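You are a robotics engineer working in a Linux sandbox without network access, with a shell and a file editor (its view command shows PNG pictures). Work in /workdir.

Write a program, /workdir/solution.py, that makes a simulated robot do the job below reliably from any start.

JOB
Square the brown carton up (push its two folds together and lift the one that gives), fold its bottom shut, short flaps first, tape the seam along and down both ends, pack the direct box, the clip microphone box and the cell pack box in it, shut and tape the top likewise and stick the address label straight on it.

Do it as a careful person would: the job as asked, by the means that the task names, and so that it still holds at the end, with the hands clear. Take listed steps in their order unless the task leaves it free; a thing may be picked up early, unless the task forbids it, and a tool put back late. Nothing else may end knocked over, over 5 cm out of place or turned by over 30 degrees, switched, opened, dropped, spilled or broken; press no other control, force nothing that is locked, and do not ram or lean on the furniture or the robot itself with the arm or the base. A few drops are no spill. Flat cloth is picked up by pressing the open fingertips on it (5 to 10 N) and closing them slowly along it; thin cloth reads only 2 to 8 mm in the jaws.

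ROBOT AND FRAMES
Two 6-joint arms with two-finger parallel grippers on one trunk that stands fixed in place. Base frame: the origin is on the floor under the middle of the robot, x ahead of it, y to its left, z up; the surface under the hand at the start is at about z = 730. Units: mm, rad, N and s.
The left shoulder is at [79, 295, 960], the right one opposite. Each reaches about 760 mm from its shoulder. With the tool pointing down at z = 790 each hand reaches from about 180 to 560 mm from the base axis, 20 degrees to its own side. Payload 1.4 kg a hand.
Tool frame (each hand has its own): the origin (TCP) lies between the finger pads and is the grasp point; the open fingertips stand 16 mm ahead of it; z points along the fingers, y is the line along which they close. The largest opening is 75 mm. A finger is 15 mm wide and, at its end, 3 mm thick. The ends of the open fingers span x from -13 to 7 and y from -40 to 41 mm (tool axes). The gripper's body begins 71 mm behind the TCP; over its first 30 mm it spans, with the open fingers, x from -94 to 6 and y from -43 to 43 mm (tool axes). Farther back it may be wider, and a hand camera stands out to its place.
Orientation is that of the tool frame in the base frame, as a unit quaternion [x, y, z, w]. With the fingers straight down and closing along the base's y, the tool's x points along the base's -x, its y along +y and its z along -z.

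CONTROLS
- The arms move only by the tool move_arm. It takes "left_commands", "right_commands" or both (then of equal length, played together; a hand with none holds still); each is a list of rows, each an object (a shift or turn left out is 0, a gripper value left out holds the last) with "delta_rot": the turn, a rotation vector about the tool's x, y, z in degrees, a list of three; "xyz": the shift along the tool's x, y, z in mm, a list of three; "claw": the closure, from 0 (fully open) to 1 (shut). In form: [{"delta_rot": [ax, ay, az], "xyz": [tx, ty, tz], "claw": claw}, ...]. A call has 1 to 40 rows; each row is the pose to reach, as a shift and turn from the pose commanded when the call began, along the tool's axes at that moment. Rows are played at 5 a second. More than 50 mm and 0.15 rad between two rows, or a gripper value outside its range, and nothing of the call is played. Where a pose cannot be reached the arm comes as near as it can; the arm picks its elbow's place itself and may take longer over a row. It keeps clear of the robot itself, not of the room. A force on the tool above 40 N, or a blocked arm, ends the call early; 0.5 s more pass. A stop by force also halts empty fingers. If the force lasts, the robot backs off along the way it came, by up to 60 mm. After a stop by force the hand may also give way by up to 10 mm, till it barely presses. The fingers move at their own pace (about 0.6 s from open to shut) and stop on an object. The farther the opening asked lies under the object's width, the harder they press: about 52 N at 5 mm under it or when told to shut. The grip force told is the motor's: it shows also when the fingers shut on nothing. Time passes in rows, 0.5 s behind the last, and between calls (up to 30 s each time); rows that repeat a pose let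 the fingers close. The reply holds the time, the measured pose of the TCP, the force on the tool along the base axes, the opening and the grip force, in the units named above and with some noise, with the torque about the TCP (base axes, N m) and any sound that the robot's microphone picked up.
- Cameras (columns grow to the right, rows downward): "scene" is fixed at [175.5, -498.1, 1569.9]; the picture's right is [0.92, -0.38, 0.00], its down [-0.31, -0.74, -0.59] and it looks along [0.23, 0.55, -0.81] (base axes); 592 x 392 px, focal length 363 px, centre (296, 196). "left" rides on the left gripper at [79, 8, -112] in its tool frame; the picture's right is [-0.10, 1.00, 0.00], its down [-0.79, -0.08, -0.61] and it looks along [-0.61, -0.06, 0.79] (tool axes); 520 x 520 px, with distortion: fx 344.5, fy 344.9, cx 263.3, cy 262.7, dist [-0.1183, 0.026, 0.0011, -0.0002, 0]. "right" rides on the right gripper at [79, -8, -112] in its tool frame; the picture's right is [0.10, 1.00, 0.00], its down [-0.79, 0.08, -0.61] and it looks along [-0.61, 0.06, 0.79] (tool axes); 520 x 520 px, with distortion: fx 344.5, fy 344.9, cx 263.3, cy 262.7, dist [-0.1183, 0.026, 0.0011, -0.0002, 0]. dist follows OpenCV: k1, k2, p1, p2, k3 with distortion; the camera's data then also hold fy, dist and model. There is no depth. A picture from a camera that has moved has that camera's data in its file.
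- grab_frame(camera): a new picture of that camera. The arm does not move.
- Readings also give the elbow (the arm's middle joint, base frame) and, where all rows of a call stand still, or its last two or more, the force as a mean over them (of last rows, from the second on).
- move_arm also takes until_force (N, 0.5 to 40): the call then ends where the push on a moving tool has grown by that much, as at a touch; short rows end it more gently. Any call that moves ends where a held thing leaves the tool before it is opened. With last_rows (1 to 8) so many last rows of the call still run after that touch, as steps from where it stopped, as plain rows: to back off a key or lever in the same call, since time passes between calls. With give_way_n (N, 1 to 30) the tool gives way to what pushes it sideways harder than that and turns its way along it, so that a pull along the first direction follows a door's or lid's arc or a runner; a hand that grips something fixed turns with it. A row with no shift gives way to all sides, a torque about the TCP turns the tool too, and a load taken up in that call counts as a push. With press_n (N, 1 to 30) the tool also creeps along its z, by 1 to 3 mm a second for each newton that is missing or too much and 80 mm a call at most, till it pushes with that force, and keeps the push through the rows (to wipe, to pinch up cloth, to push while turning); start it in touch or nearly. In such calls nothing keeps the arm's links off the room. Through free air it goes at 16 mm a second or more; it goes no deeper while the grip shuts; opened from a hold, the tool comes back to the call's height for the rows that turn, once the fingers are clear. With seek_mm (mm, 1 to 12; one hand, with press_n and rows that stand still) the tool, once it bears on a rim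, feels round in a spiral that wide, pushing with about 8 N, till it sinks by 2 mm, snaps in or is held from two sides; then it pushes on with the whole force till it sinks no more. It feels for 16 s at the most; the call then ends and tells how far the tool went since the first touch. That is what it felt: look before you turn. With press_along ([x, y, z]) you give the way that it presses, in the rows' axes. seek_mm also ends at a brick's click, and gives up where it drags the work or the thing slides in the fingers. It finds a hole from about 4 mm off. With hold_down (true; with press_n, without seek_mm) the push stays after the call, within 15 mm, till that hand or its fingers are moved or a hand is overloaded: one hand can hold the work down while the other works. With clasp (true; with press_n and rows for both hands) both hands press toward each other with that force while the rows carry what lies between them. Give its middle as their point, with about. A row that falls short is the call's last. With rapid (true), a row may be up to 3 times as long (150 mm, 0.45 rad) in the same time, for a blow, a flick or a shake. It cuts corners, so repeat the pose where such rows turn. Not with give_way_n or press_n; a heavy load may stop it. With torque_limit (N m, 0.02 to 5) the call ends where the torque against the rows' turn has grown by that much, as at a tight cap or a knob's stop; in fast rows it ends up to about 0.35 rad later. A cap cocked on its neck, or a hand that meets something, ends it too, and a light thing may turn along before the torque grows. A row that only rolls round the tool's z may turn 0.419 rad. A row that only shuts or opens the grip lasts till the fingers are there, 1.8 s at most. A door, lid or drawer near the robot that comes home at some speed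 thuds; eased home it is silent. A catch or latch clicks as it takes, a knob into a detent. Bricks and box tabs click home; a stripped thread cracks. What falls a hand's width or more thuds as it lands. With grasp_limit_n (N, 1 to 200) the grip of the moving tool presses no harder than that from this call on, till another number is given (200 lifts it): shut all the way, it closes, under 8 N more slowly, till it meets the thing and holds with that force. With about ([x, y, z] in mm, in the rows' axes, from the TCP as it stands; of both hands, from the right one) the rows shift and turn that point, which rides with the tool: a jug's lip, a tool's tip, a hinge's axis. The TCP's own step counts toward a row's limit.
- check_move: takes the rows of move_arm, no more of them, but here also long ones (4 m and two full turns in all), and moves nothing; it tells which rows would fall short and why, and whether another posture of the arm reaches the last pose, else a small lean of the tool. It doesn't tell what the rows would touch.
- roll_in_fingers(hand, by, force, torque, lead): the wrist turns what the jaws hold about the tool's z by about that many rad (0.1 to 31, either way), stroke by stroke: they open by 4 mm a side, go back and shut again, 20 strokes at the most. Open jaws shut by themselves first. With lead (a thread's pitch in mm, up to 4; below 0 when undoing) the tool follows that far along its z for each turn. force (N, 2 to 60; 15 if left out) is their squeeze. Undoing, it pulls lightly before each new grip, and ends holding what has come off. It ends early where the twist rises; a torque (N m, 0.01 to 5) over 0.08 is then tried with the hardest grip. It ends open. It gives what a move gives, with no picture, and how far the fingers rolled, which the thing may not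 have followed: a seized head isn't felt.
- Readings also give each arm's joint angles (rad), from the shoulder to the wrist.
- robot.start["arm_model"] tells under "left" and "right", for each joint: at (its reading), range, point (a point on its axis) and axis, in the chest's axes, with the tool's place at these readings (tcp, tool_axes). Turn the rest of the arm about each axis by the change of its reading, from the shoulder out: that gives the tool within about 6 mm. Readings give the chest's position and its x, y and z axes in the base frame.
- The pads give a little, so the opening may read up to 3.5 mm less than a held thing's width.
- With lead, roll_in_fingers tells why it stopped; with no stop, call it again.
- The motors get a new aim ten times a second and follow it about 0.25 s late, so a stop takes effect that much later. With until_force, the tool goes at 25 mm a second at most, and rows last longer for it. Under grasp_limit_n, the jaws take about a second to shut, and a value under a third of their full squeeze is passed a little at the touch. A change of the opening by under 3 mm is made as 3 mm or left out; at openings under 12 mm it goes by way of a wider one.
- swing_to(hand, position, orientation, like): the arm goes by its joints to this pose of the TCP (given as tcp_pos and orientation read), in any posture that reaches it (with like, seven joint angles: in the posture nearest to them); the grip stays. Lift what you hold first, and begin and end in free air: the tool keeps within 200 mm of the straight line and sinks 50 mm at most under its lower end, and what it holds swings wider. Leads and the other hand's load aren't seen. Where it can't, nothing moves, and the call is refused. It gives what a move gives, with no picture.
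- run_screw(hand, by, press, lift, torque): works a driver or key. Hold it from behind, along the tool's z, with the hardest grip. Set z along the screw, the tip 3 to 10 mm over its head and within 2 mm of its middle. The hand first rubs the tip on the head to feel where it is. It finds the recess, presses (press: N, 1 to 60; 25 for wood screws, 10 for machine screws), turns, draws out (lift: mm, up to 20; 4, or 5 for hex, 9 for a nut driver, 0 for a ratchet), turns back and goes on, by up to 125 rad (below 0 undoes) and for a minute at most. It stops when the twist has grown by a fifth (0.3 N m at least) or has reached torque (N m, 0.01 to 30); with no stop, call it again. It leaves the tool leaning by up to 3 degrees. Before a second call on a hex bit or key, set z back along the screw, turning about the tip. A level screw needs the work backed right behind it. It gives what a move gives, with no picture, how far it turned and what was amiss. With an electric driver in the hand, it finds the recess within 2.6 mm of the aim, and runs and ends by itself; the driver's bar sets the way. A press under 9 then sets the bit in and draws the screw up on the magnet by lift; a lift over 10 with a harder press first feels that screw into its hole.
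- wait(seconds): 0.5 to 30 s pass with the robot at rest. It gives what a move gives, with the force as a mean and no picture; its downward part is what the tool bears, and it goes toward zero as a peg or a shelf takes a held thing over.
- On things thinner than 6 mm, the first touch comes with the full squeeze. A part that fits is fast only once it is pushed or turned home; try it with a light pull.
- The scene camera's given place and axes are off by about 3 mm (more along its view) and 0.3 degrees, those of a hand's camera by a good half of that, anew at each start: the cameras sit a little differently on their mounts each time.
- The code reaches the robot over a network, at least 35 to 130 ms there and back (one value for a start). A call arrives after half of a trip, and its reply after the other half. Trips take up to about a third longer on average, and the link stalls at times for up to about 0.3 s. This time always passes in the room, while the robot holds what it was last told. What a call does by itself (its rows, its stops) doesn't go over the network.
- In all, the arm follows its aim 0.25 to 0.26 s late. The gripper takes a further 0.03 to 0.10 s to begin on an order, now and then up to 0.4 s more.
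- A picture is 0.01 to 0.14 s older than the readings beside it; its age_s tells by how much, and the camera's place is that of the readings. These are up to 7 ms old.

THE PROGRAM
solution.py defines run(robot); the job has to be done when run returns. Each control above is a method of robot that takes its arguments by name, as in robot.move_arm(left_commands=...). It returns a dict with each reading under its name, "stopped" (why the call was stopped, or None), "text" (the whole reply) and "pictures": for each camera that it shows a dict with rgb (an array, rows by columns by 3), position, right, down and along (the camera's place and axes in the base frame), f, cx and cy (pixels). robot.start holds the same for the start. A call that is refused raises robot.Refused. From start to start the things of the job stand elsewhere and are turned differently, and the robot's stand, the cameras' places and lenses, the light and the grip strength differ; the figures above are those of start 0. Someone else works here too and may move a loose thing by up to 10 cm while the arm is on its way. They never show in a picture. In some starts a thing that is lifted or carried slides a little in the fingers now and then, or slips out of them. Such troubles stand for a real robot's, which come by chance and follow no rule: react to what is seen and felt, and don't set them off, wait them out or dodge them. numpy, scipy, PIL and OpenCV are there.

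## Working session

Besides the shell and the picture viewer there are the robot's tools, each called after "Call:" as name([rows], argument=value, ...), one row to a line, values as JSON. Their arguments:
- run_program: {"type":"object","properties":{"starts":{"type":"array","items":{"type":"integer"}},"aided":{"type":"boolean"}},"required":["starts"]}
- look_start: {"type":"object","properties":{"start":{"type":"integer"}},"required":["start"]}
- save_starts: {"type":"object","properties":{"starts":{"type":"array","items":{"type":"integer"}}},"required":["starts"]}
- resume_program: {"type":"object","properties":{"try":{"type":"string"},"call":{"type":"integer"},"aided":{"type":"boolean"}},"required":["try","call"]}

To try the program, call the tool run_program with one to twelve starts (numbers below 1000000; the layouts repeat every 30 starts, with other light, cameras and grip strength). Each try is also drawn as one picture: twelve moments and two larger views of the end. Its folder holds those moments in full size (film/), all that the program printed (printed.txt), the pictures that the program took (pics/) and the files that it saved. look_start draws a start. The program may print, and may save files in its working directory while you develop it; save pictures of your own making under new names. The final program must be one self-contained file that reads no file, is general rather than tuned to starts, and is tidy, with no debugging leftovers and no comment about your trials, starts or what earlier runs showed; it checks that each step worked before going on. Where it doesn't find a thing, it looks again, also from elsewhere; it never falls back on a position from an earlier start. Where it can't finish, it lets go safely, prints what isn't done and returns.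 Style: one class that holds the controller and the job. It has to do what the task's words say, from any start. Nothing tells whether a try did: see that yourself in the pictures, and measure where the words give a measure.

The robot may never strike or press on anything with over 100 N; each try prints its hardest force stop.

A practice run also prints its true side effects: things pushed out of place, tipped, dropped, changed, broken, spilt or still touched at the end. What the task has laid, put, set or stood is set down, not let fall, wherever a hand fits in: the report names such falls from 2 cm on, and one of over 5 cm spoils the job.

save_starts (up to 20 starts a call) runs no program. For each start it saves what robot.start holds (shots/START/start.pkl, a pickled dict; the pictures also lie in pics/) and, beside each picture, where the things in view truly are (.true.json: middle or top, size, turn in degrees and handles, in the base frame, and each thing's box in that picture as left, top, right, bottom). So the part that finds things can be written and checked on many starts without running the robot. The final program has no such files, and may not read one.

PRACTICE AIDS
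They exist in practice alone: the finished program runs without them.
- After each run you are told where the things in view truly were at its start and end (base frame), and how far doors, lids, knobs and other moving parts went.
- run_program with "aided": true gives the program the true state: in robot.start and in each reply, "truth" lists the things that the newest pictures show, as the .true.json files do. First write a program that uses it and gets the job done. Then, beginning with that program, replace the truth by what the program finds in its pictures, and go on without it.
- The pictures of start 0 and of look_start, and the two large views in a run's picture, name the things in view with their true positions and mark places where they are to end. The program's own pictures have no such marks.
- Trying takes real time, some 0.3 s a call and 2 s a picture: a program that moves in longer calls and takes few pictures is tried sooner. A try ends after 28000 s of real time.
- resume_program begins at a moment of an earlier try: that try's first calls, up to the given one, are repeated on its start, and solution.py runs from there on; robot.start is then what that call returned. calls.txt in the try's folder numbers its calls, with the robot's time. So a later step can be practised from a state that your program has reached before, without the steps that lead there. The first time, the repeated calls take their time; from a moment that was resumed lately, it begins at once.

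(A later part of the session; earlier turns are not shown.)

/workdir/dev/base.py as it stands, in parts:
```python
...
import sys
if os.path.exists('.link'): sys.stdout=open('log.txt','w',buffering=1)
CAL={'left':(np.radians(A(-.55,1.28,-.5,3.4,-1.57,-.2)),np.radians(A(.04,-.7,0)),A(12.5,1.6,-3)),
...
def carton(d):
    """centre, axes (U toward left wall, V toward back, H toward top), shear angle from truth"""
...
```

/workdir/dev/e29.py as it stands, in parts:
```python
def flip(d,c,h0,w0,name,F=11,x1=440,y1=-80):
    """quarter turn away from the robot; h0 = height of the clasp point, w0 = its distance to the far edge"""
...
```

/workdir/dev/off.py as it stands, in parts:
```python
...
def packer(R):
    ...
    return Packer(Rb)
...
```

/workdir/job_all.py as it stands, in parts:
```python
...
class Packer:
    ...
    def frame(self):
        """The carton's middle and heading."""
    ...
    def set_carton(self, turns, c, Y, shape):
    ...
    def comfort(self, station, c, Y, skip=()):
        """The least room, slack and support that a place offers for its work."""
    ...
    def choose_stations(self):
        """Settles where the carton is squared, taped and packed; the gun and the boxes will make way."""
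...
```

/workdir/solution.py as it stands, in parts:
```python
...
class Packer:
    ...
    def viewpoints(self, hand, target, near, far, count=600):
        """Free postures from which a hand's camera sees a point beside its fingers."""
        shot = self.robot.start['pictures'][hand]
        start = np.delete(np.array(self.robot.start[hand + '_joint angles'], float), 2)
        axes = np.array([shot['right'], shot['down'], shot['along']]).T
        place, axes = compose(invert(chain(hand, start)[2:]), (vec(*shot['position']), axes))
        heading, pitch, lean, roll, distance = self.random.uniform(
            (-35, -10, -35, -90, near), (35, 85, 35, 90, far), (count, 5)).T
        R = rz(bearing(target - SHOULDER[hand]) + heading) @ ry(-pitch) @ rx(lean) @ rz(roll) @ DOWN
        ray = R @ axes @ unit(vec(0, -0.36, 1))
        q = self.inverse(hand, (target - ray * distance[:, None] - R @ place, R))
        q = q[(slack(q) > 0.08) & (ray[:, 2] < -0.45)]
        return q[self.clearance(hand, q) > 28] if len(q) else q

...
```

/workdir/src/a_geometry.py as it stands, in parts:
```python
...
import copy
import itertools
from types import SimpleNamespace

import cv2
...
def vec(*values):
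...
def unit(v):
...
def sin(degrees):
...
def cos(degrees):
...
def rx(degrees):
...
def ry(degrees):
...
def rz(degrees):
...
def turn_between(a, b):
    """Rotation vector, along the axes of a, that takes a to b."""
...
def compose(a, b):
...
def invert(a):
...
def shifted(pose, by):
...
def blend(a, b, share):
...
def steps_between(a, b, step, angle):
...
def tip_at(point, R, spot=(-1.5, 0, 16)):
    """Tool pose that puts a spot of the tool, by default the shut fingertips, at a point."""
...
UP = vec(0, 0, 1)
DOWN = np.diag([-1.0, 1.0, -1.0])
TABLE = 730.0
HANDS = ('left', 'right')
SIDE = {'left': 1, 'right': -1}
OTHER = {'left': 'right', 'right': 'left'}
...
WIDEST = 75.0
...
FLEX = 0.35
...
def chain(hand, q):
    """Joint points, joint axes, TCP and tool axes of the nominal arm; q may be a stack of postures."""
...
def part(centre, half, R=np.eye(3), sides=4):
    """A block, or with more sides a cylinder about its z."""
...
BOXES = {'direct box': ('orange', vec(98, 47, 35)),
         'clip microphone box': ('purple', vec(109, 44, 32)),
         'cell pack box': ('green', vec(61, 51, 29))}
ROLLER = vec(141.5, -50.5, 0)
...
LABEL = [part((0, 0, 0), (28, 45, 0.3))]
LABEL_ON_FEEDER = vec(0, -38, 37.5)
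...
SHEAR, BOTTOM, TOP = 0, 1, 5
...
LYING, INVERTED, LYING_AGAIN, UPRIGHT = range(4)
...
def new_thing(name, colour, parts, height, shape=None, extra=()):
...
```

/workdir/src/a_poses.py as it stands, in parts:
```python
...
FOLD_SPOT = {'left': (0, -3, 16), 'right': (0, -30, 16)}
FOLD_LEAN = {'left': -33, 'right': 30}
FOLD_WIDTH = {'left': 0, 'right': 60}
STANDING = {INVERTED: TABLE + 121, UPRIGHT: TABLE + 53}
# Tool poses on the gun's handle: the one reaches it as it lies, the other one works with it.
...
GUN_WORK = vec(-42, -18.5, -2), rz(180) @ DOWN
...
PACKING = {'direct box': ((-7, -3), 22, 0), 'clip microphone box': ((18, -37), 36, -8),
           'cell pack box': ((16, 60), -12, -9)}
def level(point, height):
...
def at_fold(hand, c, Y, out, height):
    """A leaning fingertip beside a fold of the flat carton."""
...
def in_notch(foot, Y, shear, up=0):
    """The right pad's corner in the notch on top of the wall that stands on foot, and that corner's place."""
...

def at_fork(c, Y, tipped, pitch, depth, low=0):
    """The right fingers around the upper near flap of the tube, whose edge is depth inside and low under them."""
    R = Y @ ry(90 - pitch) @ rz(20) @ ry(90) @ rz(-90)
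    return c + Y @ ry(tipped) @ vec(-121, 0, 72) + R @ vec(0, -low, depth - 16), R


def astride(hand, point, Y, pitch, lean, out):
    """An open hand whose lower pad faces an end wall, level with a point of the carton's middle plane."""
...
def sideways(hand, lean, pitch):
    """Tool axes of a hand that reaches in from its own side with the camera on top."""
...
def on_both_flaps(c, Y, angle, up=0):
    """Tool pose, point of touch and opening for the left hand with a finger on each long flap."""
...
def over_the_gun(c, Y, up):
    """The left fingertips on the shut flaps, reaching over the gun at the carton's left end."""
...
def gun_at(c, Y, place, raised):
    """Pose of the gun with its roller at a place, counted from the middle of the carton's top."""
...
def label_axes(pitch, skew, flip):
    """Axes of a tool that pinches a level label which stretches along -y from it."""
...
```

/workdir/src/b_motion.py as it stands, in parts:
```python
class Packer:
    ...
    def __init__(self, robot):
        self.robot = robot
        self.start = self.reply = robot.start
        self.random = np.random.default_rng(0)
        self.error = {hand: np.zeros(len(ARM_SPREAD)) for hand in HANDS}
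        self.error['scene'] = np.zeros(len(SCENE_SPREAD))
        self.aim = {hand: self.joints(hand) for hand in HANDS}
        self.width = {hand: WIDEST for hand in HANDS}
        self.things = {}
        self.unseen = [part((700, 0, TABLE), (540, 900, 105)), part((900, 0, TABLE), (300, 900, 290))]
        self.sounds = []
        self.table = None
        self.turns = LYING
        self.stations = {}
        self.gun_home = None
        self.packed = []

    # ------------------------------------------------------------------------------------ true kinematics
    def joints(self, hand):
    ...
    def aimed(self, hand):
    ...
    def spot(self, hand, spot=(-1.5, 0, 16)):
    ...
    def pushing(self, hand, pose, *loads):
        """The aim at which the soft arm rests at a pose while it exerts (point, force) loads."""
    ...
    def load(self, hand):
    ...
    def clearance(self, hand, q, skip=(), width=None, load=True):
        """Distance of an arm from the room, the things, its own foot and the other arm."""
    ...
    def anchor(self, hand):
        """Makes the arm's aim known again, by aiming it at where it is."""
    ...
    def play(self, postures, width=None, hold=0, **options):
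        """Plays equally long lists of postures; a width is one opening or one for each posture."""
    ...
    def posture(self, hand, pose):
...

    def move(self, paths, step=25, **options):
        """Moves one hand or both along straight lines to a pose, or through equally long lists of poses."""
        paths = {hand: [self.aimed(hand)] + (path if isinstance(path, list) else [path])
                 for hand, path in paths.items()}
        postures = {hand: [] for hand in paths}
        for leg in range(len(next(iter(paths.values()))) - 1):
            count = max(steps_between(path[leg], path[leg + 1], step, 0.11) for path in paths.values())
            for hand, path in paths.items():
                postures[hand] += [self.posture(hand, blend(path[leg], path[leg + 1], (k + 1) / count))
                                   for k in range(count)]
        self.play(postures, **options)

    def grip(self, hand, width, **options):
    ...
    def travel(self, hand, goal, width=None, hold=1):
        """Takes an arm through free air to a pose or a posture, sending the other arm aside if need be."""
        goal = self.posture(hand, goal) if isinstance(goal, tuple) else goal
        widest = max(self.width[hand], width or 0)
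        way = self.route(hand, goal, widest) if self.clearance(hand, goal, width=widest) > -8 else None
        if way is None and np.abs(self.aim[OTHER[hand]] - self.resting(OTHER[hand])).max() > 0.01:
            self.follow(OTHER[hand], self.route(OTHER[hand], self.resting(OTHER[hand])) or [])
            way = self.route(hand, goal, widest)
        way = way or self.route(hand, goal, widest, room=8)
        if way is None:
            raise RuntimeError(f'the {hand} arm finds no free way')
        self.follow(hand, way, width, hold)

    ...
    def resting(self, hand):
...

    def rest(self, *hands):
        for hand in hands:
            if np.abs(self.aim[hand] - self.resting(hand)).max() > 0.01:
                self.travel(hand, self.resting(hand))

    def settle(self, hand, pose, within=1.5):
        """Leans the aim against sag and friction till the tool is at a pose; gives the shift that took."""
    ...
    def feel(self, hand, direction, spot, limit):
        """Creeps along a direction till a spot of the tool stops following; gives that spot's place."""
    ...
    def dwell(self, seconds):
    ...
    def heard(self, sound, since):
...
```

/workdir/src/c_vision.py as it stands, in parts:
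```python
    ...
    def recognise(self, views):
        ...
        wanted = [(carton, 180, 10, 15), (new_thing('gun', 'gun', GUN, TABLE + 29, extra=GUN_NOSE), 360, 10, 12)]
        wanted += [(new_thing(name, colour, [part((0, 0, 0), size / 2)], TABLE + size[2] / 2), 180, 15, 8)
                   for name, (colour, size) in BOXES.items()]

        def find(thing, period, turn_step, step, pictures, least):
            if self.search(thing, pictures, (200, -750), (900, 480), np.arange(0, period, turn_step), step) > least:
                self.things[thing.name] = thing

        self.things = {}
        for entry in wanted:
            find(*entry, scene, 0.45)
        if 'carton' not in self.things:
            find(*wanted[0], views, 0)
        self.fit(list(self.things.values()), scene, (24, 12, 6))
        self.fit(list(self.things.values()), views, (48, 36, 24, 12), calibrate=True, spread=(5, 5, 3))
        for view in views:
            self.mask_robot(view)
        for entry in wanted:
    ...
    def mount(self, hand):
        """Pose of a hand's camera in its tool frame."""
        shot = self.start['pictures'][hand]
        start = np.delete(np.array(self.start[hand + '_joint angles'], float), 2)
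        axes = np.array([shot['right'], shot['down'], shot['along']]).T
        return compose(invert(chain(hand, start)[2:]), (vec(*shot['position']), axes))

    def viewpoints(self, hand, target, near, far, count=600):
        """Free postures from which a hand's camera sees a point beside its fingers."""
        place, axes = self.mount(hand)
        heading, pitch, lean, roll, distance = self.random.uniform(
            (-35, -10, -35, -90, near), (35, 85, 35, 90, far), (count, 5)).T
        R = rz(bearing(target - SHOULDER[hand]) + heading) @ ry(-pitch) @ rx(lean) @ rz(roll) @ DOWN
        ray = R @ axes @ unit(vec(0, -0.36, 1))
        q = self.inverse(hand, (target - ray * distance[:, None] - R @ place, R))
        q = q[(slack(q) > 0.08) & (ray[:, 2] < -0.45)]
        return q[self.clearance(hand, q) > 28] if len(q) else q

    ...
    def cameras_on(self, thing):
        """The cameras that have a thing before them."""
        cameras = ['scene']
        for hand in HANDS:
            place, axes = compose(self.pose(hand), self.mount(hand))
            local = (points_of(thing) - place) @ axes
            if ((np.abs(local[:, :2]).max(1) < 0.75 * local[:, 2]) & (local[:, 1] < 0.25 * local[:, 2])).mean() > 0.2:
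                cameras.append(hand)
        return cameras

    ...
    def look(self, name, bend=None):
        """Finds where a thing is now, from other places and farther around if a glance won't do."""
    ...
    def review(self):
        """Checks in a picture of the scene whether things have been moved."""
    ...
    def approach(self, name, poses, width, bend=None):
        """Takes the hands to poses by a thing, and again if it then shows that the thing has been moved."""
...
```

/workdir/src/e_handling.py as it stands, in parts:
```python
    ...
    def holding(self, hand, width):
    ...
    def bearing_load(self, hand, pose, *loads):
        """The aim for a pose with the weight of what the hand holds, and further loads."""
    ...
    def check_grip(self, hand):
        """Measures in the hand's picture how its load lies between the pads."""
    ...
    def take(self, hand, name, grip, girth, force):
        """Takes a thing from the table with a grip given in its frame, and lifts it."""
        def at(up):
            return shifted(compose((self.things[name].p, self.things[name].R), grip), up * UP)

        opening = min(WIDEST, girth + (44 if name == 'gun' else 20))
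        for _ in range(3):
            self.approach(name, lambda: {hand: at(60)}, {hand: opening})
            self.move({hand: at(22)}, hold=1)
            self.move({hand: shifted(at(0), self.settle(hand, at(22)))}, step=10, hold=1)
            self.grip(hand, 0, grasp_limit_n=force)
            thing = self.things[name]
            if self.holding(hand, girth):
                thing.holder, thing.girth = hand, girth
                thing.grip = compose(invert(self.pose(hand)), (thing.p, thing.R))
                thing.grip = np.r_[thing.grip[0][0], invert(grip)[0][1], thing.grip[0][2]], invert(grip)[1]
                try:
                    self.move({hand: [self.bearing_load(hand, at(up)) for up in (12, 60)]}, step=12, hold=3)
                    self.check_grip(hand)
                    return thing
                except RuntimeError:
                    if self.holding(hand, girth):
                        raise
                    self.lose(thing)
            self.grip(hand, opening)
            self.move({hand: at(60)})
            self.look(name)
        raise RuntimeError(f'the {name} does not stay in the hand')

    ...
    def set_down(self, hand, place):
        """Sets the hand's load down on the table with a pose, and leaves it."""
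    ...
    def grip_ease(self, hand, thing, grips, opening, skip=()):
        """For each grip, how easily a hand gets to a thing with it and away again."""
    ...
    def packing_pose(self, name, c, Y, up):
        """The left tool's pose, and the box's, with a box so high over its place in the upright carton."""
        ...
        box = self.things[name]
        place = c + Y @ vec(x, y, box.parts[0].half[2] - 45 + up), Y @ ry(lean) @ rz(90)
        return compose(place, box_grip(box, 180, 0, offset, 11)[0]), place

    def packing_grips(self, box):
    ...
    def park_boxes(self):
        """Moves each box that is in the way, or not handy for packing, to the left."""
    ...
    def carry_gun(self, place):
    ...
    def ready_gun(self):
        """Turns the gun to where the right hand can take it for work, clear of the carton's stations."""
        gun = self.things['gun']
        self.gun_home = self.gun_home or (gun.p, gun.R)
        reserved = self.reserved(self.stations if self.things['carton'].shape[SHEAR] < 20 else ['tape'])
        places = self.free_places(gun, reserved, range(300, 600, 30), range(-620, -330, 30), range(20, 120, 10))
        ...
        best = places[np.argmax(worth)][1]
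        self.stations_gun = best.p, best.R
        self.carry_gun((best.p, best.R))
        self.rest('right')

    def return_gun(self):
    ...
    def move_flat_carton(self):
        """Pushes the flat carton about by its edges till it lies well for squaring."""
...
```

```bash
cd /workdir; python3 - <<'E'
import re
def sub(f,a,b):
    s=open(f).read(); assert s.count(a)==1,(f,a,s.count(a)); open(f,'w').write(s.replace(a,b))
sub('src/b_motion.py','''    def move(self, paths, step=25, **options):
        """Moves one hand or both along straight lines to a pose, or through equally long lists of poses."""
        paths = {hand: [self.aimed(hand)] + (path if isinstance(path, list) else [path])
                 for hand, path in paths.items()}
        postures = {hand: [] for hand in paths}
        for leg in range(len(next(iter(paths.values()))) - 1):
            count = max(steps_between(path[leg], path[leg + 1], step, 0.11) for path in paths.values())
            for hand, path in paths.items():
                postures[hand] += [self.posture(hand, blend(path[leg], path[leg + 1], (k + 1) / count))
                                   for k in range(count)]
        self.play(postures, **options)
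''','''    def move(self, paths, step=25, width=None, **options):
        """Moves one hand or both along straight lines to a pose, or through equally long lists of poses."""
        paths = {hand: [self.aimed(hand)] + (path if isinstance(path, list) else [path])
                 for hand, path in paths.items()}
        postures, counts = {hand: [] for hand in paths}, []
        for leg in range(len(next(iter(paths.values()))) - 1):
            counts.append(max(steps_between(path[leg], path[leg + 1], step, 0.11) for path in paths.values()))
            for hand, path in paths.items():
                postures[hand] += [self.posture(hand, blend(path[leg], path[leg + 1], (k + 1) / counts[-1]))
                                   for k in range(counts[-1])]
        width = {hand: np.repeat(np.broadcast_to(opening, len(counts)), counts)
                 for hand, opening in (width or {}).items()}
        self.play(postures, width, **options)

    def move_both(self, pose_of, *stages, **options):
        """Moves both hands through the poses that a function gives for a hand and each stage's arguments."""
        self.move({hand: [pose_of(hand, *stage) for stage in stages] for hand in HANDS}, **options)
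''')
sub('src/b_motion.py','''        if way is None and np.abs(self.aim[OTHER[hand]] - self.resting(OTHER[hand])).max() > 0.01:
''','''        if way is None and not (OTHER[hand] in self.busy or self.at_rest(OTHER[hand])):
''')
sub('src/b_motion.py','''    def rest(self, *hands):
        for hand in hands:
            if np.abs(self.aim[hand] - self.resting(hand)).max() > 0.01:
                self.travel(hand, self.resting(hand))
''','''    def at_rest(self, hand):
        return np.abs(self.aim[hand] - self.resting(hand)).max() < 0.01

    def rest(self, *hands):
        for hand in hands:
            if not self.at_rest(hand):
                self.travel(hand, self.resting(hand))

    @contextmanager
    def keeping(self, *hands):
        """Within this, these hands are not sent out of the other one's way."""
        self.busy = hands
        try:
            yield
        finally:
            self.busy = ()

    def back_off(self, hand):
        """Takes a hand straight away from what it is close to, by the way that gains the most room."""
        (p, R), plans = self.pose(hand), []
        if self.clearance(hand, self.joints(hand)) > 12:
            return
        for back, up, aside, pitch in itertools.product((0, 1), (0, 1, 2), (0, 1), (0, 15)):
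            way = -back * R[:, 2] + up * UP + aside * vec(0, SIDE[hand], 0)
            if way.any():
                poses = [(p + 70 * share * unit(way), ry(-pitch * share) @ R) for share in (0.2, 0.5, 1)]
                plans.append((np.minimum(self.ease(hand, poses, None, load=True), 15).sum() + back, poses[-1]))
        self.move({hand: max(plans, key=lambda plan: plan[0])[1]}, step=12, hold=1)
''')
sub('src/b_motion.py','''        self.start = self.reply = robot.start
''','''        self.reply = robot.start
''')
sub('src/b_motion.py','''        self.things = {}
        self.unseen''','''        self.mounts = {hand: self.mount(hand) for hand in HANDS}
        self.busy = ()
        self.things = {}
        self.unseen''')
sub('src/b_motion.py','''        self.gun_home = None
        self.packed = []
''','''        self.homes = {}
        self.gun_place = None
        self.taped = []
        self.packed = []
        self.labelled = False
''')
sub('src/c_vision.py','''        shot = self.start['pictures'][hand]
        start = np.delete(np.array(self.start[hand + '_joint angles'], float), 2)
        axes = np.array([shot['right'], shot['down'], shot['along']]).T
        return compose(invert(chain(hand, start)[2:]), (vec(*shot['position']), axes))
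''','''        shot = self.robot.start['pictures'][hand]
        axes = np.array([shot['right'], shot['down'], shot['along']]).T
        return compose(invert(chain(hand, self.joints(hand))[2:]), (vec(*shot['position']), axes))
''')
sub('src/c_vision.py','place, axes = self.mount(hand)','place, axes = self.mounts[hand]')
sub('src/c_vision.py','compose(self.pose(hand), self.mount(hand))','compose(self.pose(hand), self.mounts[hand])')
sub('src/a_geometry.py','import itertools\n','import itertools\nfrom contextlib import contextmanager\n')
sub('src/e_handling.py','''            if self.holding(hand, girth):
                thing.holder, thing.girth = hand, girth
''','''            if self.holding(hand, girth):
                self.homes.setdefault(name, (thing.p, thing.R))
                thing.holder, thing.girth = hand, girth
''')
sub('src/e_handling.py','''        self.gun_home = self.gun_home or (gun.p, gun.R)
''','')
sub('src/e_handling.py','''        self.stations_gun = best.p, best.R
        self.carry_gun((best.p, best.R))
''','''        self.gun_place = best.p, best.R
        self.carry_gun(self.gun_place)
''')
sub('src/e_handling.py','''        for _ in range(3):
            gun = self.look('gun')
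            if (np.linalg.norm(gun.p - self.gun_home[0]) < 20
                    and np.linalg.norm(turn_between(gun.R, self.gun_home[1])) < 0.17):
                return
            self.carry_gun(self.gun_home)
''','''        home = self.homes['gun']
        for _ in range(3):
            gun = self.look('gun')
            if np.linalg.norm(gun.p - home[0]) < 20 and np.linalg.norm(turn_between(gun.R, home[1])) < 0.17:
                return
            self.carry_gun(home)
''')
sub('src/a_poses.py','''def at_fork(''','''def hinged_at(c, Y, foot, tipped):
    """The middle of the tube when it is tipped about its far lower edge, which is foot ahead of its middle."""
    return c + Y @ (np.eye(3) - ry(tipped)) @ vec(foot, 0, -74)


def at_fork(''')
E
cat > src/f_carton.py <<'E'

    # ------------------------------------------------------------------------------------------- squaring

    def seat_in_folds(self):
        """Sets a fingertip's edge into the groove of each fold of the flat carton, with a light touch."""
        self.approach('carton', lambda: {hand: at_fold(hand, *self.frame(), 10, 60) for hand in HANDS}, FOLD_WIDTH)
        c, Y = self.frame()
        lead, ground = {hand: np.zeros(3) for hand in HANDS}, {}

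        def at(hand, out, up=0):
            return shifted(at_fold(hand, c, Y, out - 5 * (hand == 'left'), FOLD_HEIGHT[hand] + up), lead[hand])

        def lag():
            p, R = self.aimed('right')
            return (p + R @ FOLD_SPOT['right'] - self.spot('right', FOLD_SPOT['right'])) @ Y[:, 1]

        for hand in HANDS:
            above = at_fold(hand, c, Y, 11, 12)
            self.move({hand: above}, step=15, hold=1)
            lead[hand] = self.settle(hand, above)
            ground[hand] = self.feel(hand, -UP, FOLD_SPOT[hand], 28)[2] - FOLD_HEEL[hand]
            lead[hand][2] = ground[hand] - TABLE
            self.move({hand: at(hand, 11 + 5 * (hand == 'left'), 6)}, step=5)
        self.move_both(at, (8, 3), (6,), step=3, hold=1)
        lead['right'][2] += ground['right'] + FOLD_HEIGHT['right'] - self.spot('right', FOLD_SPOT['right'])[2]
        free = lag()
        for out in np.arange(3, -14, -1.5):
            self.move_both(at, (out,), hold=1)
            if lag() > free + 2:
                return {hand: self.spot(hand, FOLD_SPOT[hand]) for hand in HANDS}
        raise RuntimeError('the fingers do not meet the folds')

    def raise_fold(self):
        """Pushes the folds together, lifts the right one and leads it up; gives where the right wall stands."""
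        edge = self.seat_in_folds()
        c, Y = self.frame()
        along = Y[:, 1]
        foot = level(edge['right'], TABLE + 4) + 143 * along

        def pressing(hand, point, force):
            return self.pushing(hand, tip_at(point, Y @ rx(FOLD_LEAN[hand]) @ DOWN, FOLD_SPOT[hand]), (point, force))

        def backing(force, down):
            return pressing('left', edge['left'] - FLEX * force * along, -force * along - down * UP)

        def squeezing(hand, force):
            if hand == 'left':
                return backing(force, 2 + 0.1 * force)
            up = np.interp(force, (3, 10), (0, 12))
            return pressing(hand, edge[hand] + (FLEX * force + up ** 2 / 690) * along + up * UP, force * along)

        def raising(hand, shear):
            force = np.interp(shear, (20, 37, 65, 90), (16, 9, 5, 3.5))
            if hand == 'left':
                return backing(force, 1.5)
            point = foot + Y @ rx(-shear) @ vec(0, -141, 0) - 2 * sin(shear) * along - np.interp(shear, (15, 90), (0, 3)) * UP
            return pressing(hand, point, force * rx_way(Y, 0.41 * shear))

        def check_resistance():
            if (edge['left'] - self.spot('left', FOLD_SPOT['left'])) @ along > 20:
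                raise RuntimeError('the carton has slipped from the fingers')

        for force in (3, 6, 10, 14, 17):
            self.move_both(squeezing, (force,), step=4, hold=1)
            check_resistance()
        for shears in ((12, 18, 24), (30, 36, 42, 48), range(54, 91, 6)):
            self.move_both(raising, *zip(shears), step=10, hold=1)
            check_resistance()
            self.set_carton(LYING, foot + (100 - 70 * cos(shears[-1]) * 0) * along - 70 * cos(shears[-1]) * along, Y,
                            np.r_[shears[-1], np.zeros(8)])
        return foot

    def overfold(self, foot, Y, start, farthest):
        """Leads the top of the right wall to an angle and back to upright, so that the creases keep it there."""
        def bearing_down(shear, down, ahead):
            pose, point = in_notch(foot, Y, shear)
            return self.pushing('right', pose, (point, ahead * Y[:, 1] - down * UP))

        ahead = 2 * np.sign(farthest - start)
        self.move({'right': [bearing_down(shear, 6, ahead) for shear in np.linspace(start, farthest, 6)]}, step=10, hold=3)
        self.move({'right': [bearing_down(shear, 4, 0) for shear in np.linspace(farthest, 92, 8)]}, step=10, hold=2)
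        above = in_notch(foot, Y, 92, 10)[0]
        self.move({'right': [above, shifted(above, Y @ vec(0, -80, 20))]}, hold=2)
        self.set_carton(LYING, foot + 100 * Y[:, 1], Y, np.r_[90, np.zeros(8)])

    def square(self):
        if self.things['carton'].shape[SHEAR] < 20:
            self.move_flat_carton()
            foot, Y = self.raise_fold(), self.frame()[1]
            pose, point = in_notch(foot, Y, 95)
            self.move({'right': self.pushing('right', pose, (point, Y @ vec(0, 2, -6)))})
            fold = self.frame()[0] - 74 * Y[:, 1]
            self.move({'left': [at_fold('left', fold, Y, out, up) for out, up in ((30, 15), (130, 60))]})
            with self.keeping('right'):
                self.rest('left')
            self.overfold(foot, Y, 95, 135)
        if abs(self.look('carton', [10] + [2] * 8).shape[SHEAR] - 90) > 8:
            raise RuntimeError('the carton is not square')

    # ------------------------------------------------------------------------------- turning and sliding it

    def open_end(self):
        """Where the flaps that point up, or toward the robot, begin in the carton's shape."""
        return BOTTOM if self.turns in (LYING, INVERTED) else TOP

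    def tip_by_flap(self, place):
        """Stands the lying tube on its far end at a place, by the upper flap of its near end."""
        self.rest('left')
        self.approach('carton', lambda: {'right': at_fork(*self.frame(), 0, 58, -35, 5)}, {'right': 45})
        (c, Y), foot = self.frame(), STANDING[self.turns + 1] - TABLE
        self.move({'right': at_fork(c, Y, 0, 58, 28, 5)}, step=10, hold=1)
        self.move({'right': [at_fork(hinged_at(c, Y, foot, a), Y, a, 58, 28, min(5 + 1.3 * a, 18))
                             for a in (4, 10, 17, 24, 32)]}, step=12, hold=1)
        start = hinged_at(c, Y, foot, 32)
        self.move({'right': [at_fork(start, Y, 32, 58, 28, low) for low in np.linspace(14, 0, 5)]},
                  width={'right': np.linspace(37, 0, 5)}, hold=3, grasp_limit_n=15)
        if self.reply['right_width'] < 1:
            raise RuntimeError('the flap is not between the fingers')
        way = []
        for share in np.linspace(0, 1, 8)[1:]:
            tipped = 32 + 58 * share
            middle, heading = blend((start, Y), place, min(1, 1.5 * share))
            height = hinged_at(c, Y, foot, tipped)[2] + 10 * min(1, 4 * share)
            way.append(at_fork(level(middle, height), heading, tipped, 90 - tipped, 28))
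        self.move({'right': way}, hold=1)
        self.move({'right': at_fork(level(place[0], TABLE + foot + 1), place[1], 90, 0, 28)}, step=4, hold=1)
        self.grip('right', 30)
        self.set_carton(self.turns + 1, *place, self.things['carton'].shape)
        p, R = self.aimed('right')
        self.move({'right': (p + 52 * UP, place[1] @ ry(-20) @ place[1].T @ R)}, step=15, hold=1)
        self.rest('right')

    def clasping(self, hand, point, Y, pitch, force, out=0):
        """The aim for a hand that presses the carton's end wall beside a point of its middle plane."""
        inward = -SIDE[hand] * Y[:, 1]
        pose = astride(hand, point, Y, pitch, CLASP_LEAN, out - FLEX * force)
        return self.pushing(hand, pose, (point - 104 * inward, force * (inward + 0.05 * UP)))

    def clasp_point(self, c, Y):
        return level(c, CLASP[self.turns][1]) + CLASP[self.turns][0] * Y[:, 0]

    def clasp(self, force):
        """Takes the carton between the hands."""
        pitch = CLASP[self.turns][2]

        def before(hand, out, up):
            c, Y = self.frame()
            return astride(hand, self.clasp_point(c, Y) + Y @ vec(-0.3 * out, 0, up), Y, pitch, CLASP_LEAN, out)

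        self.approach('carton', lambda: {hand: before(hand, 22, 80) for hand in HANDS}, dict.fromkeys(HANDS, WIDEST))
        self.move_both(before, (16, 0))
        self.move_both(before, (3, 0), step=10)
        self.move_both(self.clasping, (self.clasp_point(*self.frame()), self.frame()[1], pitch, force), step=6, hold=1)

    def tip_by_clasp(self, place):
        """Lays the standing carton down away from the robot, with its middle at a place."""
        self.clasp(10)
        (c, Y), turns = self.frame(), self.turns
        start, way = self.clasp_point(c, Y), []
        for tipped in np.linspace(0, 90, 13):
            point, heading = blend((start, Y), place, tipped / 90)
            height = TABLE + (start[2] - TABLE) * cos(tipped) + 118 * sin(tipped) + 10 * min(1, (95 - tipped) / 25)
            way.append((level(point, height), heading, CLASP[turns][2] - 0.8 * tipped, 10))
        self.move_both(self.clasping, *way, step=12, hold=1)
        end, Y = level(place[0], TABLE + 118), place[1]
        self.move_both(self.clasping, (end, Y, -10, 10), step=5, hold=1)
        self.move_both(self.clasping, (end, Y, -10, 0), step=6)
        self.set_carton((turns + 1) % 4, *place, self.things['carton'].shape)
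        self.move_both(self.clasping, (end + 10 * UP, Y, 0, 0, 25), (end + 70 * UP, Y, 10, 0, 40), step=15)

    def slide(self, place):
        """Slides the squared carton to a place."""
        self.clasp(8)
        pitch, end, Y = CLASP[self.turns][2], self.clasp_point(*place), place[1]
        self.move_both(self.clasping, (end, Y, pitch, 8), step=15, hold=1)
        self.move_both(self.clasping, (end, Y, pitch, 0), step=6)
        self.set_carton(self.turns, *place, self.things['carton'].shape)
        self.move_both(self.clasping, (end, Y, pitch, 0, 16), (end + Y @ vec(-7, 0, 80), Y, pitch, 0, 22))

    def bring(self, station):
        """Sees to it that the carton stands well for the work at a station."""
        place = self.stations[station]
        for _ in range(4):
            self.look('carton')
            c, Y = self.frame()
            near = np.linalg.norm((c - place[0])[:2]) < 8 and np.linalg.norm(turn_between(Y, place[1])) < 0.05
            if near or self.comfort(station, c, Y) > min(self.comfort(station, *place) - 4, 8):
                return
            self.slide(place)
        raise RuntimeError('the carton does not come to its place')

    def turn_to(self, turns):
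        """Tips the carton away from the robot till it stands on the wanted end."""
        c, Y = self.stations['tape']
        while self.turns != turns:
            if self.turns in STANDING:
                self.tip_by_clasp((c + 15 * Y[:, 0], Y))
            else:
                self.tip_by_flap((c, Y))
            self.look('carton')

    # ------------------------------------------------------------------------------------------------ flaps

    def folding(self, contact):
        """A function that gives a hand's aim for pushing a flap with a force."""
        c, Y = self.frame()

        def aim(hand, angle, force=0, radius=56, out=0, up=0):
            pose, point, way = contact(hand, c + up * UP, Y, angle, radius, out)
            return self.pushing(hand, pose, (point, force * way))
        return aim

    def lagging(self, contact, angle):
        """How far the hand that is the farther behind has stayed short of a flap's place at an angle."""
        touches = {hand: contact(hand, *self.frame(), angle) for hand in HANDS}
        return max((point - compose(self.pose(hand), compose(invert(pose), (point, pose[1])))[0]) @ way
                   for hand, (pose, point, way) in touches.items())

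    def set_flaps(self, first, angle):
        shape = self.things['carton'].shape.copy()
        shape[first:first + 2] = angle
        self.things['carton'].shape = shape

    def fold_short_flaps(self):
        """Folds the short flaps far in and holds them there, so that they spring back no farther than level."""
        first = self.open_end()
        angle = self.things['carton'].shape[first:first + 2].min()
        start = (0, 0, 35, 65) if angle < -10 else (min(angle, 55), 0, 56, 25)
        self.approach('carton', lambda: {hand: self.folding(on_short_flap)(hand, *start) for hand in HANDS},
                      dict.fromkeys(HANDS, 0))
        aim = self.folding(on_short_flap)
        self.move_both(aim, *[(0, 2, 40, 15)] * bool(angle < -10), (start[0], 1), step=10, hold=1)
        self.move_both(aim, *[(a, min(5, 2 + a / 4)) for a in np.linspace(start[0], 145, 20)[1:]], step=10, hold=2)
        self.dwell(20)
        lag = self.lagging(on_short_flap, 145)
        self.move_both(aim, *zip(np.linspace(130, 55, 6)), step=20)
        self.set_flaps(first, 85)
        self.move({hand: shifted(self.aimed(hand), self.frame()[1] @ vec(0, 50 * SIDE[hand], 65)) for hand in HANDS})
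        if lag > 16:
            raise RuntimeError('a short flap does not go in')

    def fold_long_flaps(self):
        """Folds the long flaps shut and holds them there; they then stay more than half way down."""
        first = self.open_end()
        self.approach('carton', lambda: {hand: self.folding(on_long_flap)(hand, 0, 0, 56, 28, 45) for hand in HANDS},
                      dict.fromkeys(HANDS, 0))
        aim = self.folding(on_long_flap)
        self.move_both(aim, (0, 0, 56, 18))
        self.move_both(aim, (0, 0, 56, 2), step=8, hold=1)
        for angles in (range(6, 43, 6), range(46, 96, 7)):
            self.move_both(aim, *[(a, min(6, 1 + a / 4)) for a in angles], step=10, hold=2)
            if self.lagging(on_long_flap, angles[-1]) > 14:
                self.move_both(aim, *zip(np.linspace(angles[-1], 0, 5)), (0, 0, 56, 18), (0, 0, 56, 28, 45), step=15)
                self.set_flaps(first, 70)
                raise RuntimeError('a long flap catches on a short one')
        self.dwell(15)
        c, Y = self.frame()

        def leaving(hand, x, y, z):
            return tip_at(c + Y @ vec(SIDE[hand] * x, SIDE[hand] * y, z), Y @ sideways(hand, 52, 8))

        self.move_both(leaving, (28, 15, 110), step=10)
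        self.set_flaps(first + 2, 53)
        self.move_both(leaving, (0, 110, 125))

    def bend_flaps_out(self):
        """Bends the short flaps of the top outward, to make room for the hand."""
        self.approach('carton', lambda: {hand: self.folding(inside_short_flap)(hand, 0, 0, 55, 22, 45) for hand in HANDS},
                      dict.fromkeys(HANDS, 50))
        aim = self.folding(inside_short_flap)
        self.move_both(aim, (0, 0, 55, 22))
        self.move_both(aim, (0, 0, 55, 2), step=8)
        self.move_both(aim, *[(a, min(4, 1 + a / 5)) for a in np.linspace(5, 75, 8)], step=10, hold=3)
        self.move_both(aim, *zip(np.linspace(65, 25, 5)), (25, 0, 100, 10, 20), step=15)
        self.set_flaps(TOP, -37)
        self.rest('right')
        if self.look('carton', [1] * 5 + [12, 12, 3, 3]).shape[TOP:TOP + 2].max() > -15:
            raise RuntimeError('a short flap is still in the way')
E
cat > src/g_tape.py <<'E'

    # ----------------------------------------------------------------------------------------------- taping

    def gun_aim(self, y, z, raised, force=(0, 0)):
        """The right hand's aim for the roller at a place beside the middle of the carton's top, pressing along y and z."""
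        (c, Y), gun = self.frame(), self.things['gun']
        pose = gun_at(c, Y, vec(2, y, z) + self.trim, raised)
        return self.bearing_load('right', compose(pose, invert(gun.grip)), (pose[0] + pose[1] @ ROLLER, Y @ vec(0, *force)))

    def roll(self, *stages):
        """Leads the roller from place to place, and trims its aim by what it misses where it does not press."""
        (c, Y), gun = self.frame(), self.things['gun']
        for y, z, raised, *force in stages:
            self.move({'right': self.gun_aim(y, z, raised, force or (0, 0))}, step=8, hold=1)
            miss = vec(2, y, z + 54) - (gun.p + gun.R @ ROLLER - c) @ Y
            self.trim = self.trim + np.clip(0.6 * miss, -6, 6) * (vec(0, *(force or (0, 0))) == 0)

    def check_gun(self):
        """Makes sure that the gun has not slid far in the fingers."""
        self.check_grip('right')
        p, R = compose(self.things['gun'].grip, GUN_WORK)
        if np.linalg.norm(p) > 22 or np.linalg.norm(turn_between(np.eye(3), R)) > 0.25:
            raise RuntimeError('the gun has slid in the hand')

    def hold_flaps(self):
        """Presses both long flaps shut with the left hand."""
        pose, _, width = on_both_flaps(*self.frame(), 45, 25)
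        self.approach('carton', lambda: {'left': on_both_flaps(*self.frame(), 45, 25)[0]}, {'left': width})
        way, widths = [], []
        for angle in np.linspace(45, 90, 10):
            pose, point, width = on_both_flaps(*self.frame(), angle)
            way.append(self.pushing('left', pose, (point, -np.interp(angle, (45, 90), (0, 10)) * UP)))
            widths.append(width)
        self.move({'left': way}, step=12, width={'left': widths}, hold=2)
        self.set_flaps(self.open_end() + 2, 90)
        if (self.spot('left', (6, 0, 16)) - point)[2] > 9:
            raise RuntimeError('the long flaps do not shut')

    def lay_tape(self):
        """Rolls the tape up the right wall, along the seam and down the left wall, and cuts it."""
        (c, Y), sounds = self.frame(), len(self.sounds)
        with self.keeping('left'):
            self.move({'right': self.gun_aim(-140, -50, 80)}, hold=2)
            self.check_gun()
            self.roll((-130, -50, 80), (-122, -50, 80), *[(-116, z, 80, 5, 0) for z in (-50, -25, -4)])
            if not self.heard('rip', sounds):
                raise RuntimeError('the tape does not take on the carton')
            self.roll((-116, -2, 80, 1, 0), (-116, 8, 80), (-106, 20, 80), (-86, 18, 76), (-86, 18, 76))
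            self.check_gun()
            self.roll((-86, 12, 75, 1, -2), (-84, 12, 75, 1, -5), (-80, 12, 73, 1, -7), (-60, 12, 70, 1, -7),
                      (-40, 12, 70, 1, -7))
        with self.keeping('right'):
            self.move({'left': shifted(self.aimed('left'), Y @ vec(0, 15, 50))}, step=8)
            self.move({'left': shifted(self.aimed('left'), Y @ vec(0, 100, 30))})
            self.travel('left', self.resting('left'), 0)
            self.roll(*[(y, 12, np.interp(y, (-40, 75), (70, 3)), 1, -7) for y in (-10, 20, 50, 75, 88)])
            self.travel('left', over_the_gun(c, Y, 55))
            self.move({'left': over_the_gun(c, Y, 8)})
            self.move({'left': self.pushing('left', over_the_gun(c, Y, 2), (c + Y @ vec(10, -45, 54), -12 * UP))},
                      step=5, hold=1)
            self.check_gun()
            self.roll((94, 13, 3, 1, 0), (108, 14, 3, 1, 0), (119, 6, 3), (120, -12, 3))
            sounds = len(self.sounds)
            self.roll((116, -12, 3, -2, 0), *[(116, z, 3, -5, 0) for z in (-14, -25, -40, -55)], (119, -55, 3))
            laid = self.heard('rip', sounds)
            self.move({'left': over_the_gun(c, Y, 55)}, step=15)
            self.rest('left')
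        for y in (126, 145, 170, 195, 220, 240, 260):
            if not self.heard('snap', sounds):
                self.roll((y, -55, np.interp(y, (120, 170), (10, 45))))
        if not (laid and self.heard('snap', sounds)):
            raise RuntimeError('the tape is not laid to its end and cut')

    def tape(self):
        """Tapes the folded end of the carton and puts the gun down again."""
        end = self.open_end()
        self.rest('left')
        self.take('right', 'gun', GUN_WORK, 22, 200)
        self.trim = np.zeros(3)
        self.travel('right', self.gun_aim(-190, -20, 75), hold=3)
        self.check_gun()
        with self.keeping('right'):
            self.hold_flaps()
        self.lay_tape()
        self.taped.append(end)
        self.set_flaps(end, 90)
        self.set_down('right', self.gun_place)

    def shut(self):
        """Folds and tapes the end of the carton that points up, short flaps first."""
        end = self.open_end()
        if end not in self.taped:
            if self.things['carton'].shape[end:end + 2].min() < 75:
                self.fold_short_flaps()
            self.bring('tape')
            if self.things['carton'].shape[end + 2:end + 4].min() < 40:
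                self.fold_long_flaps()
            self.tape()
        bend = np.zeros(9)
        bend[end + 2:end + 4] = 10
        if self.look('carton', bend).shape[end + 2:end + 4].min() < 72:
            self.taped.remove(end)
            raise RuntimeError('the tape does not hold the flaps')
        self.set_flaps(end + 2, 90)
E
cat > src/h_pack.py <<'E'

    # ---------------------------------------------------------------------------------------------- packing

    def pack_box(self, name):
        box = self.things[name]
        grips, girth = self.packing_grips(box), 2 * box.parts[0].half[1]
        if self.grip_ease('left', box, grips, girth + 20).argmax():
            box.R = box.R @ rz(180)
        box = self.take('left', name, grips[0], girth, 18)

        def at(up):
            pose, place = self.packing_pose(name, *self.frame(), up)
            return place[0] - pose[1] @ box.grip[0], pose[1]

        self.approach('carton', lambda: {'left': self.bearing_load('left', at(185))}, {})
        self.check_grip('left')
        self.move({'left': [self.bearing_load('left', at(up)) for up in (140, 95)]})
        self.move({'left': self.bearing_load('left', at(14))}, step=15, hold=2)
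        self.move({'left': at(6)}, step=5, hold=1)
        self.grip('left', girth + 6)
        self.packed.append(name)
        box.holder = None
        box.p, box.R = self.packing_pose(name, *self.frame(), 0)[1][0], self.frame()[1] @ rz(90)
        self.move({'left': at(35)}, step=15)
        if name == 'direct box':
            self.nudge(box)
        self.move({'left': [at(up) for up in (95, 140, 185)]}, hold=1)

    def nudge(self, box):
        """Pushes the first box against the near wall of the carton."""
        c, Y = self.frame()

        def at(x, up, lean):
            return tip_at(c + Y @ vec(x, -5, up - 45), Y @ ry(lean) @ rx(-3) @ rz(-90) @ DOWN)

        self.grip('left', 0)
        self.move({'left': [at(28, 52, -10), at(28, 25, -10), at(-17, 25, 6)]}, step=10, hold=1)
        self.move({'left': at(0, 50, 0)}, step=15)
        box.p = level(c + Y @ vec(-44, PACKING[box.name][0][1], 0), box.p[2])

    def pack(self):
        if not self.packed and self.things['carton'].shape[TOP:TOP + 2].min() > -15:
            self.review()
            self.park_boxes()
            self.bring('pack')
        if self.things['carton'].shape[TOP:TOP + 2].max() > -15:
            self.bend_flaps_out()
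        for name in BOXES:
            if name not in self.packed:
                self.pack_box(name)

    # -------------------------------------------------------------------------------------------- labelling

    def label_pick(self, hold, depth, up):
        """The left tool's pose with its fingertips so far in from the free end of the label on the feeder."""
        feeder = self.things['feeder']
        end = LABEL_ON_FEEDER - vec(0, LABEL[0].half[1] - depth, -up)
        return tip_at(feeder.p + feeder.R @ end, feeder.R @ rz(180) @ label_axes(*hold))

    def label_lay(self, hold, y, up):
        c, Y = self.frame()
        return tip_at(c + Y @ vec(LABEL_ASIDE, y, 53 + up), Y @ label_axes(60, *hold[1:]))

    def label_hold(self):
        """The ease of the best way to pinch the label, and its pitch, skew and flip."""
        plans = []
        for hold in itertools.product((72, 80, 64, 56), range(-45, 46, 15), (0, 1)):
            pick = self.ease('left', [self.label_pick(hold, *at) for at in ((-25, 20), (13, 0), (-10, 80))], 26, ['feeder'])
            lay = self.ease('left', [self.label_lay(hold, *at) for at in ((31, 12), (30, 90), (80, 40))], 10, ['carton', *BOXES])
            ease = min(pick.min(), lay.min())
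            plans.append((min(ease, 15) - 0.06 * abs(hold[1]) - 0.15 * abs(hold[0] - 72), ease, hold))
        return max(plans)[1:]

    def dab(self, y, force, up=0):
        """The right hand's aim for pressing on the label."""
        c, Y = self.frame()
        point = c + Y @ vec(LABEL_ASIDE, y, 53 + up)
        return self.pushing('right', tip_at(point, Y @ ry(-10) @ rx(30) @ DOWN), (point, -force * UP))

    def label(self):
        """Takes the label by its free end, lays it along the seam and presses it on."""
        self.rest('right')
        hold = self.label_hold()[1]
        self.approach('feeder', lambda: {'left': self.label_pick(hold, -30, 25)}, {'left': 26})
        self.move({'left': self.label_pick(hold, -15, 0)}, hold=1)
        lead = self.settle('left', self.label_pick(hold, -15, 0))
        self.move({'left': shifted(self.label_pick(hold, 13, 0), lead)}, step=6, hold=2)
        self.grip('left', 0, grasp_limit_n=200)
        self.move({'left': [self.label_pick(hold, *at) for at in ((13, 15), (10, 45), (0, 70), (-10, 100))]}, step=5)
        label = self.things['label'] = new_thing('label', 'pale', LABEL, 0)
        label.holder, label.grip = 'left', compose(invert(tip_at(np.zeros(3), label_axes(90, *hold[1:]))), (vec(0, -32, 0), np.eye(3)))
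        self.approach('carton', lambda: {'left': self.label_lay(hold, 30, 90)}, {})
        self.move({'left': self.label_lay(hold, 31, 60)}, hold=1)
        lead = self.settle('left', self.label_lay(hold, 31, 60))
        self.move({'left': shifted(self.label_lay(hold, 31, 12), lead)}, step=5, hold=1)
        del self.things['label']
        with self.keeping('left'):
            self.travel('right', self.dab(-60, 0, 60), 0)
        self.move({'right': self.dab(-25, 0, 12)})
        self.move({'right': self.dab(-25, 5)}, step=4, hold=2)
        self.move({'left': shifted(self.label_lay(hold, 31, 14), lead)}, width={'left': 10}, hold=3)
        self.move({'left': [shifted(self.label_lay(hold, *at), lead) for at in ((42, 14), (70, 20), (90, 60))]}, step=5)
        self.labelled = True
        with self.keeping('right'):
            self.rest('left')
        self.move({'right': self.dab(-25, 0, 20)}, step=10)
        for y in (0, 20, 38):
            self.move({'right': self.dab(y, 0, 20)})
            self.move({'right': self.dab(y, 5)}, step=5, hold=2)
            self.move({'right': self.dab(y, 0, 20)}, step=10)
        self.rest('right')
E
cat > src/i_work.py <<'E'

    # ---------------------------------------------------------------------------------------------- the job

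    def prepare(self):
        self.choose_stations()
        if self.gun_place is None:
            self.ready_gun()
        self.park_boxes()

    def shut_bottom(self):
        self.turn_to(INVERTED)
        self.bring('tape')
        self.shut()

    def finish(self):
        self.return_gun()
        self.rest(*HANDS)

    def let_go(self):
        """Takes the hands away from the work and sets down what they hold."""
        for hand in HANDS:
            self.anchor(hand)
            if not self.load(hand):
                self.grip(hand, max(self.width[hand], 25))
            self.back_off(hand)
        self.rest(*HANDS)

    def recover(self):
        self.let_go()
        self.review()

    def steps(self):
        return [('find the things', self.survey), ('make room', self.prepare), ('square the carton', self.square),
                ('shut and tape the bottom', self.shut_bottom), ('turn the carton upright', lambda: self.turn_to(UPRIGHT)),
                ('pack the boxes', self.pack), ('shut and tape the top', self.shut), ('stick the label on', self.label),
                ('put the tape gun back', self.finish)]

    def attempt(self, name, step):
        """Tries a step a few times; tells whether it got done."""
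        for tried in range(5):
            try:
                if tried:
                    self.recover()
                step()
                return True
            except (RuntimeError, self.robot.Refused) as trouble:
                print(f'Trying to {name}: {trouble}.')
        return False

    def work(self):
        steps = self.steps()
        while steps and self.attempt(*steps[0]):
            steps.pop(0)
        if steps:
            self.attempt('let go', self.let_go)
            print('Not done: ' + '; '.join(name for name, _ in steps) + '.')
        else:
            print('The carton is packed, shut, taped and labelled.')
E
python3 - <<'E'
def sub(f,a,b):
    s=open(f).read(); assert s.count(a)==1,(f,a,s.count(a)); open(f,'w').write(s.replace(a,b))
sub('/workdir/src/f_carton.py',"""            point = foot + Y @ rx(-shear) @ vec(0, -141, 0) - 2 * sin(shear) * along - np.interp(shear, (15, 90), (0, 3)) * UP
            return pressing(hand, point, force * rx_way(Y, 0.41 * shear))
""","""            point = foot + Y @ rx(-shear) @ vec(0, -141, -2) + (2 * cos(shear) - np.interp(shear, (15, 90), (0, 4))) * UP
            return pressing(hand, point, Y @ rx(0.41 * shear) @ vec(0, force, 0))
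""")
sub('/workdir/src/f_carton.py',"""            self.set_carton(LYING, foot + (100 - 70 * cos(shears[-1]) * 0) * along - 70 * cos(shears[-1]) * along, Y,
                            np.r_[shears[-1], np.zeros(8)])
""","""            self.set_carton(LYING, foot + (100 - 70 * cos(shears[-1])) * along, Y, np.r_[shears[-1], np.zeros(8)])
""")
sub('/workdir/src/a_poses.py',"""STANDING =""","""# The height of each fingertip's edge when it sits in a fold, and when the finger rests on the table.
FOLD_HEIGHT = {'left': 2.3, 'right': 9.5}
FOLD_HEEL = {'left': 2.8, 'right': 1.0}
# How far ahead of its middle and how high the carton is clasped as it lies or stands, and the hands' pitch.
CLASP = {LYING: (0, 848, 10), INVERTED: (-44, 851, 62), LYING_AGAIN: (0, 848, 10), UPRIGHT: (-44, 800, 52)}
CLASP_LEAN = 44
LABEL_ASIDE = -36
STANDING =""")
sub('/workdir/src/b_motion.py',"""        self.taped = []
""","""        self.trim = np.zeros(3)
        self.taped = []
""")
sub('/workdir/src/e_handling.py',"""        place = c + Y @ vec(x, y, box.parts[0].half[2] - 45 + up), Y @ ry(lean) @ rz(90)
""","""        tilt = rx(np.interp(up, (95, 185), (0, -12))) @ ry(np.interp(up, (14, 185), (lean, 0)))
        place = c + Y @ vec(x, y, box.parts[0].half[2] - 45 + up), Y @ tilt @ rz(90)
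""")
E
cd /workdir/dev; python3 - <<'E'
from off import *
Y=np.eye(3)
print(at_fork(vec(0,0,0),Y,0,90,28)[1].round(2)); print((rz(20)@np.array([[0,0,1],[-1,0,0],[0,-1,0]])).round(2))
import importlib.util
ns={}; exec(open('base.py').read().replace("if os.path.exists('.link')","if 0"),ns)
print(ns['fork'](vec(-121,0,72),58,20,28,5), at_fork(vec(0,0,0),Y,0,58,28,5))
for sh in (12,50,90):
    c,s=cos(sh),sin(sh); print(vec(0,-(141*c+2*s),140*s-np.interp(sh,(15,90),(0,3))), rx(-sh)@vec(0,-141,-2)+(2*c-np.interp(sh,(15,90),(0,4)))*UP)
print(ns['grasp'](vec(0,0,738),90,'clip microphone box',36,0,6,-8))
P=packer('/workdir/runs/068_start0'); P.things={n:new_thing(n,'',[part((0,0,0),BOXES[n][1]/2)],0) for n in BOXES}
print(P.packing_pose('clip microphone box',vec(-18,37,783),Y,6)[0])
E
```

```text
[[ 0.3  0.   0.9]
 [-0.9  0.   0.3]
 [-0.  -1.   0. ]]
[[ 0.3  0.   0.9]
 [-0.9  0.   0.3]
 [ 0.  -1.   0. ]]
(array([-108.79,    4.1 ,   70.26]), array([[ 0.29, -0.53,  0.8 ],
       [-0.94, -0.  ,  0.34],
       [-0.18, -0.85, -0.5 ]])) (array([-108.79,    4.1 ,   70.26]), array([[ 0.29, -0.53,  0.8 ],
       [-0.94,  0.  ,  0.34],
       [-0.18, -0.85, -0.5 ]]))
[   0.   -138.33   29.11] [   0.   -138.33   29.32]
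[  0.   -92.17 105.85] [  0.   -92.17 106.15]
[  0.  -2. 137.] [  0.  -2. 137.]
(array([ -2.23,  37.5 , 780.84]), array([[-0.  ,  0.99,  0.14],
       [ 1.  ,  0.  ,  0.  ],
       [-0.  ,  0.14, -0.99]]))
(array([ -2.92,  37.5 , 780.8 ]), array([[ 0.  ,  0.99,  0.14],
       [ 1.  , -0.  ,  0.  ],
       [ 0.  ,  0.14, -0.99]]))
```

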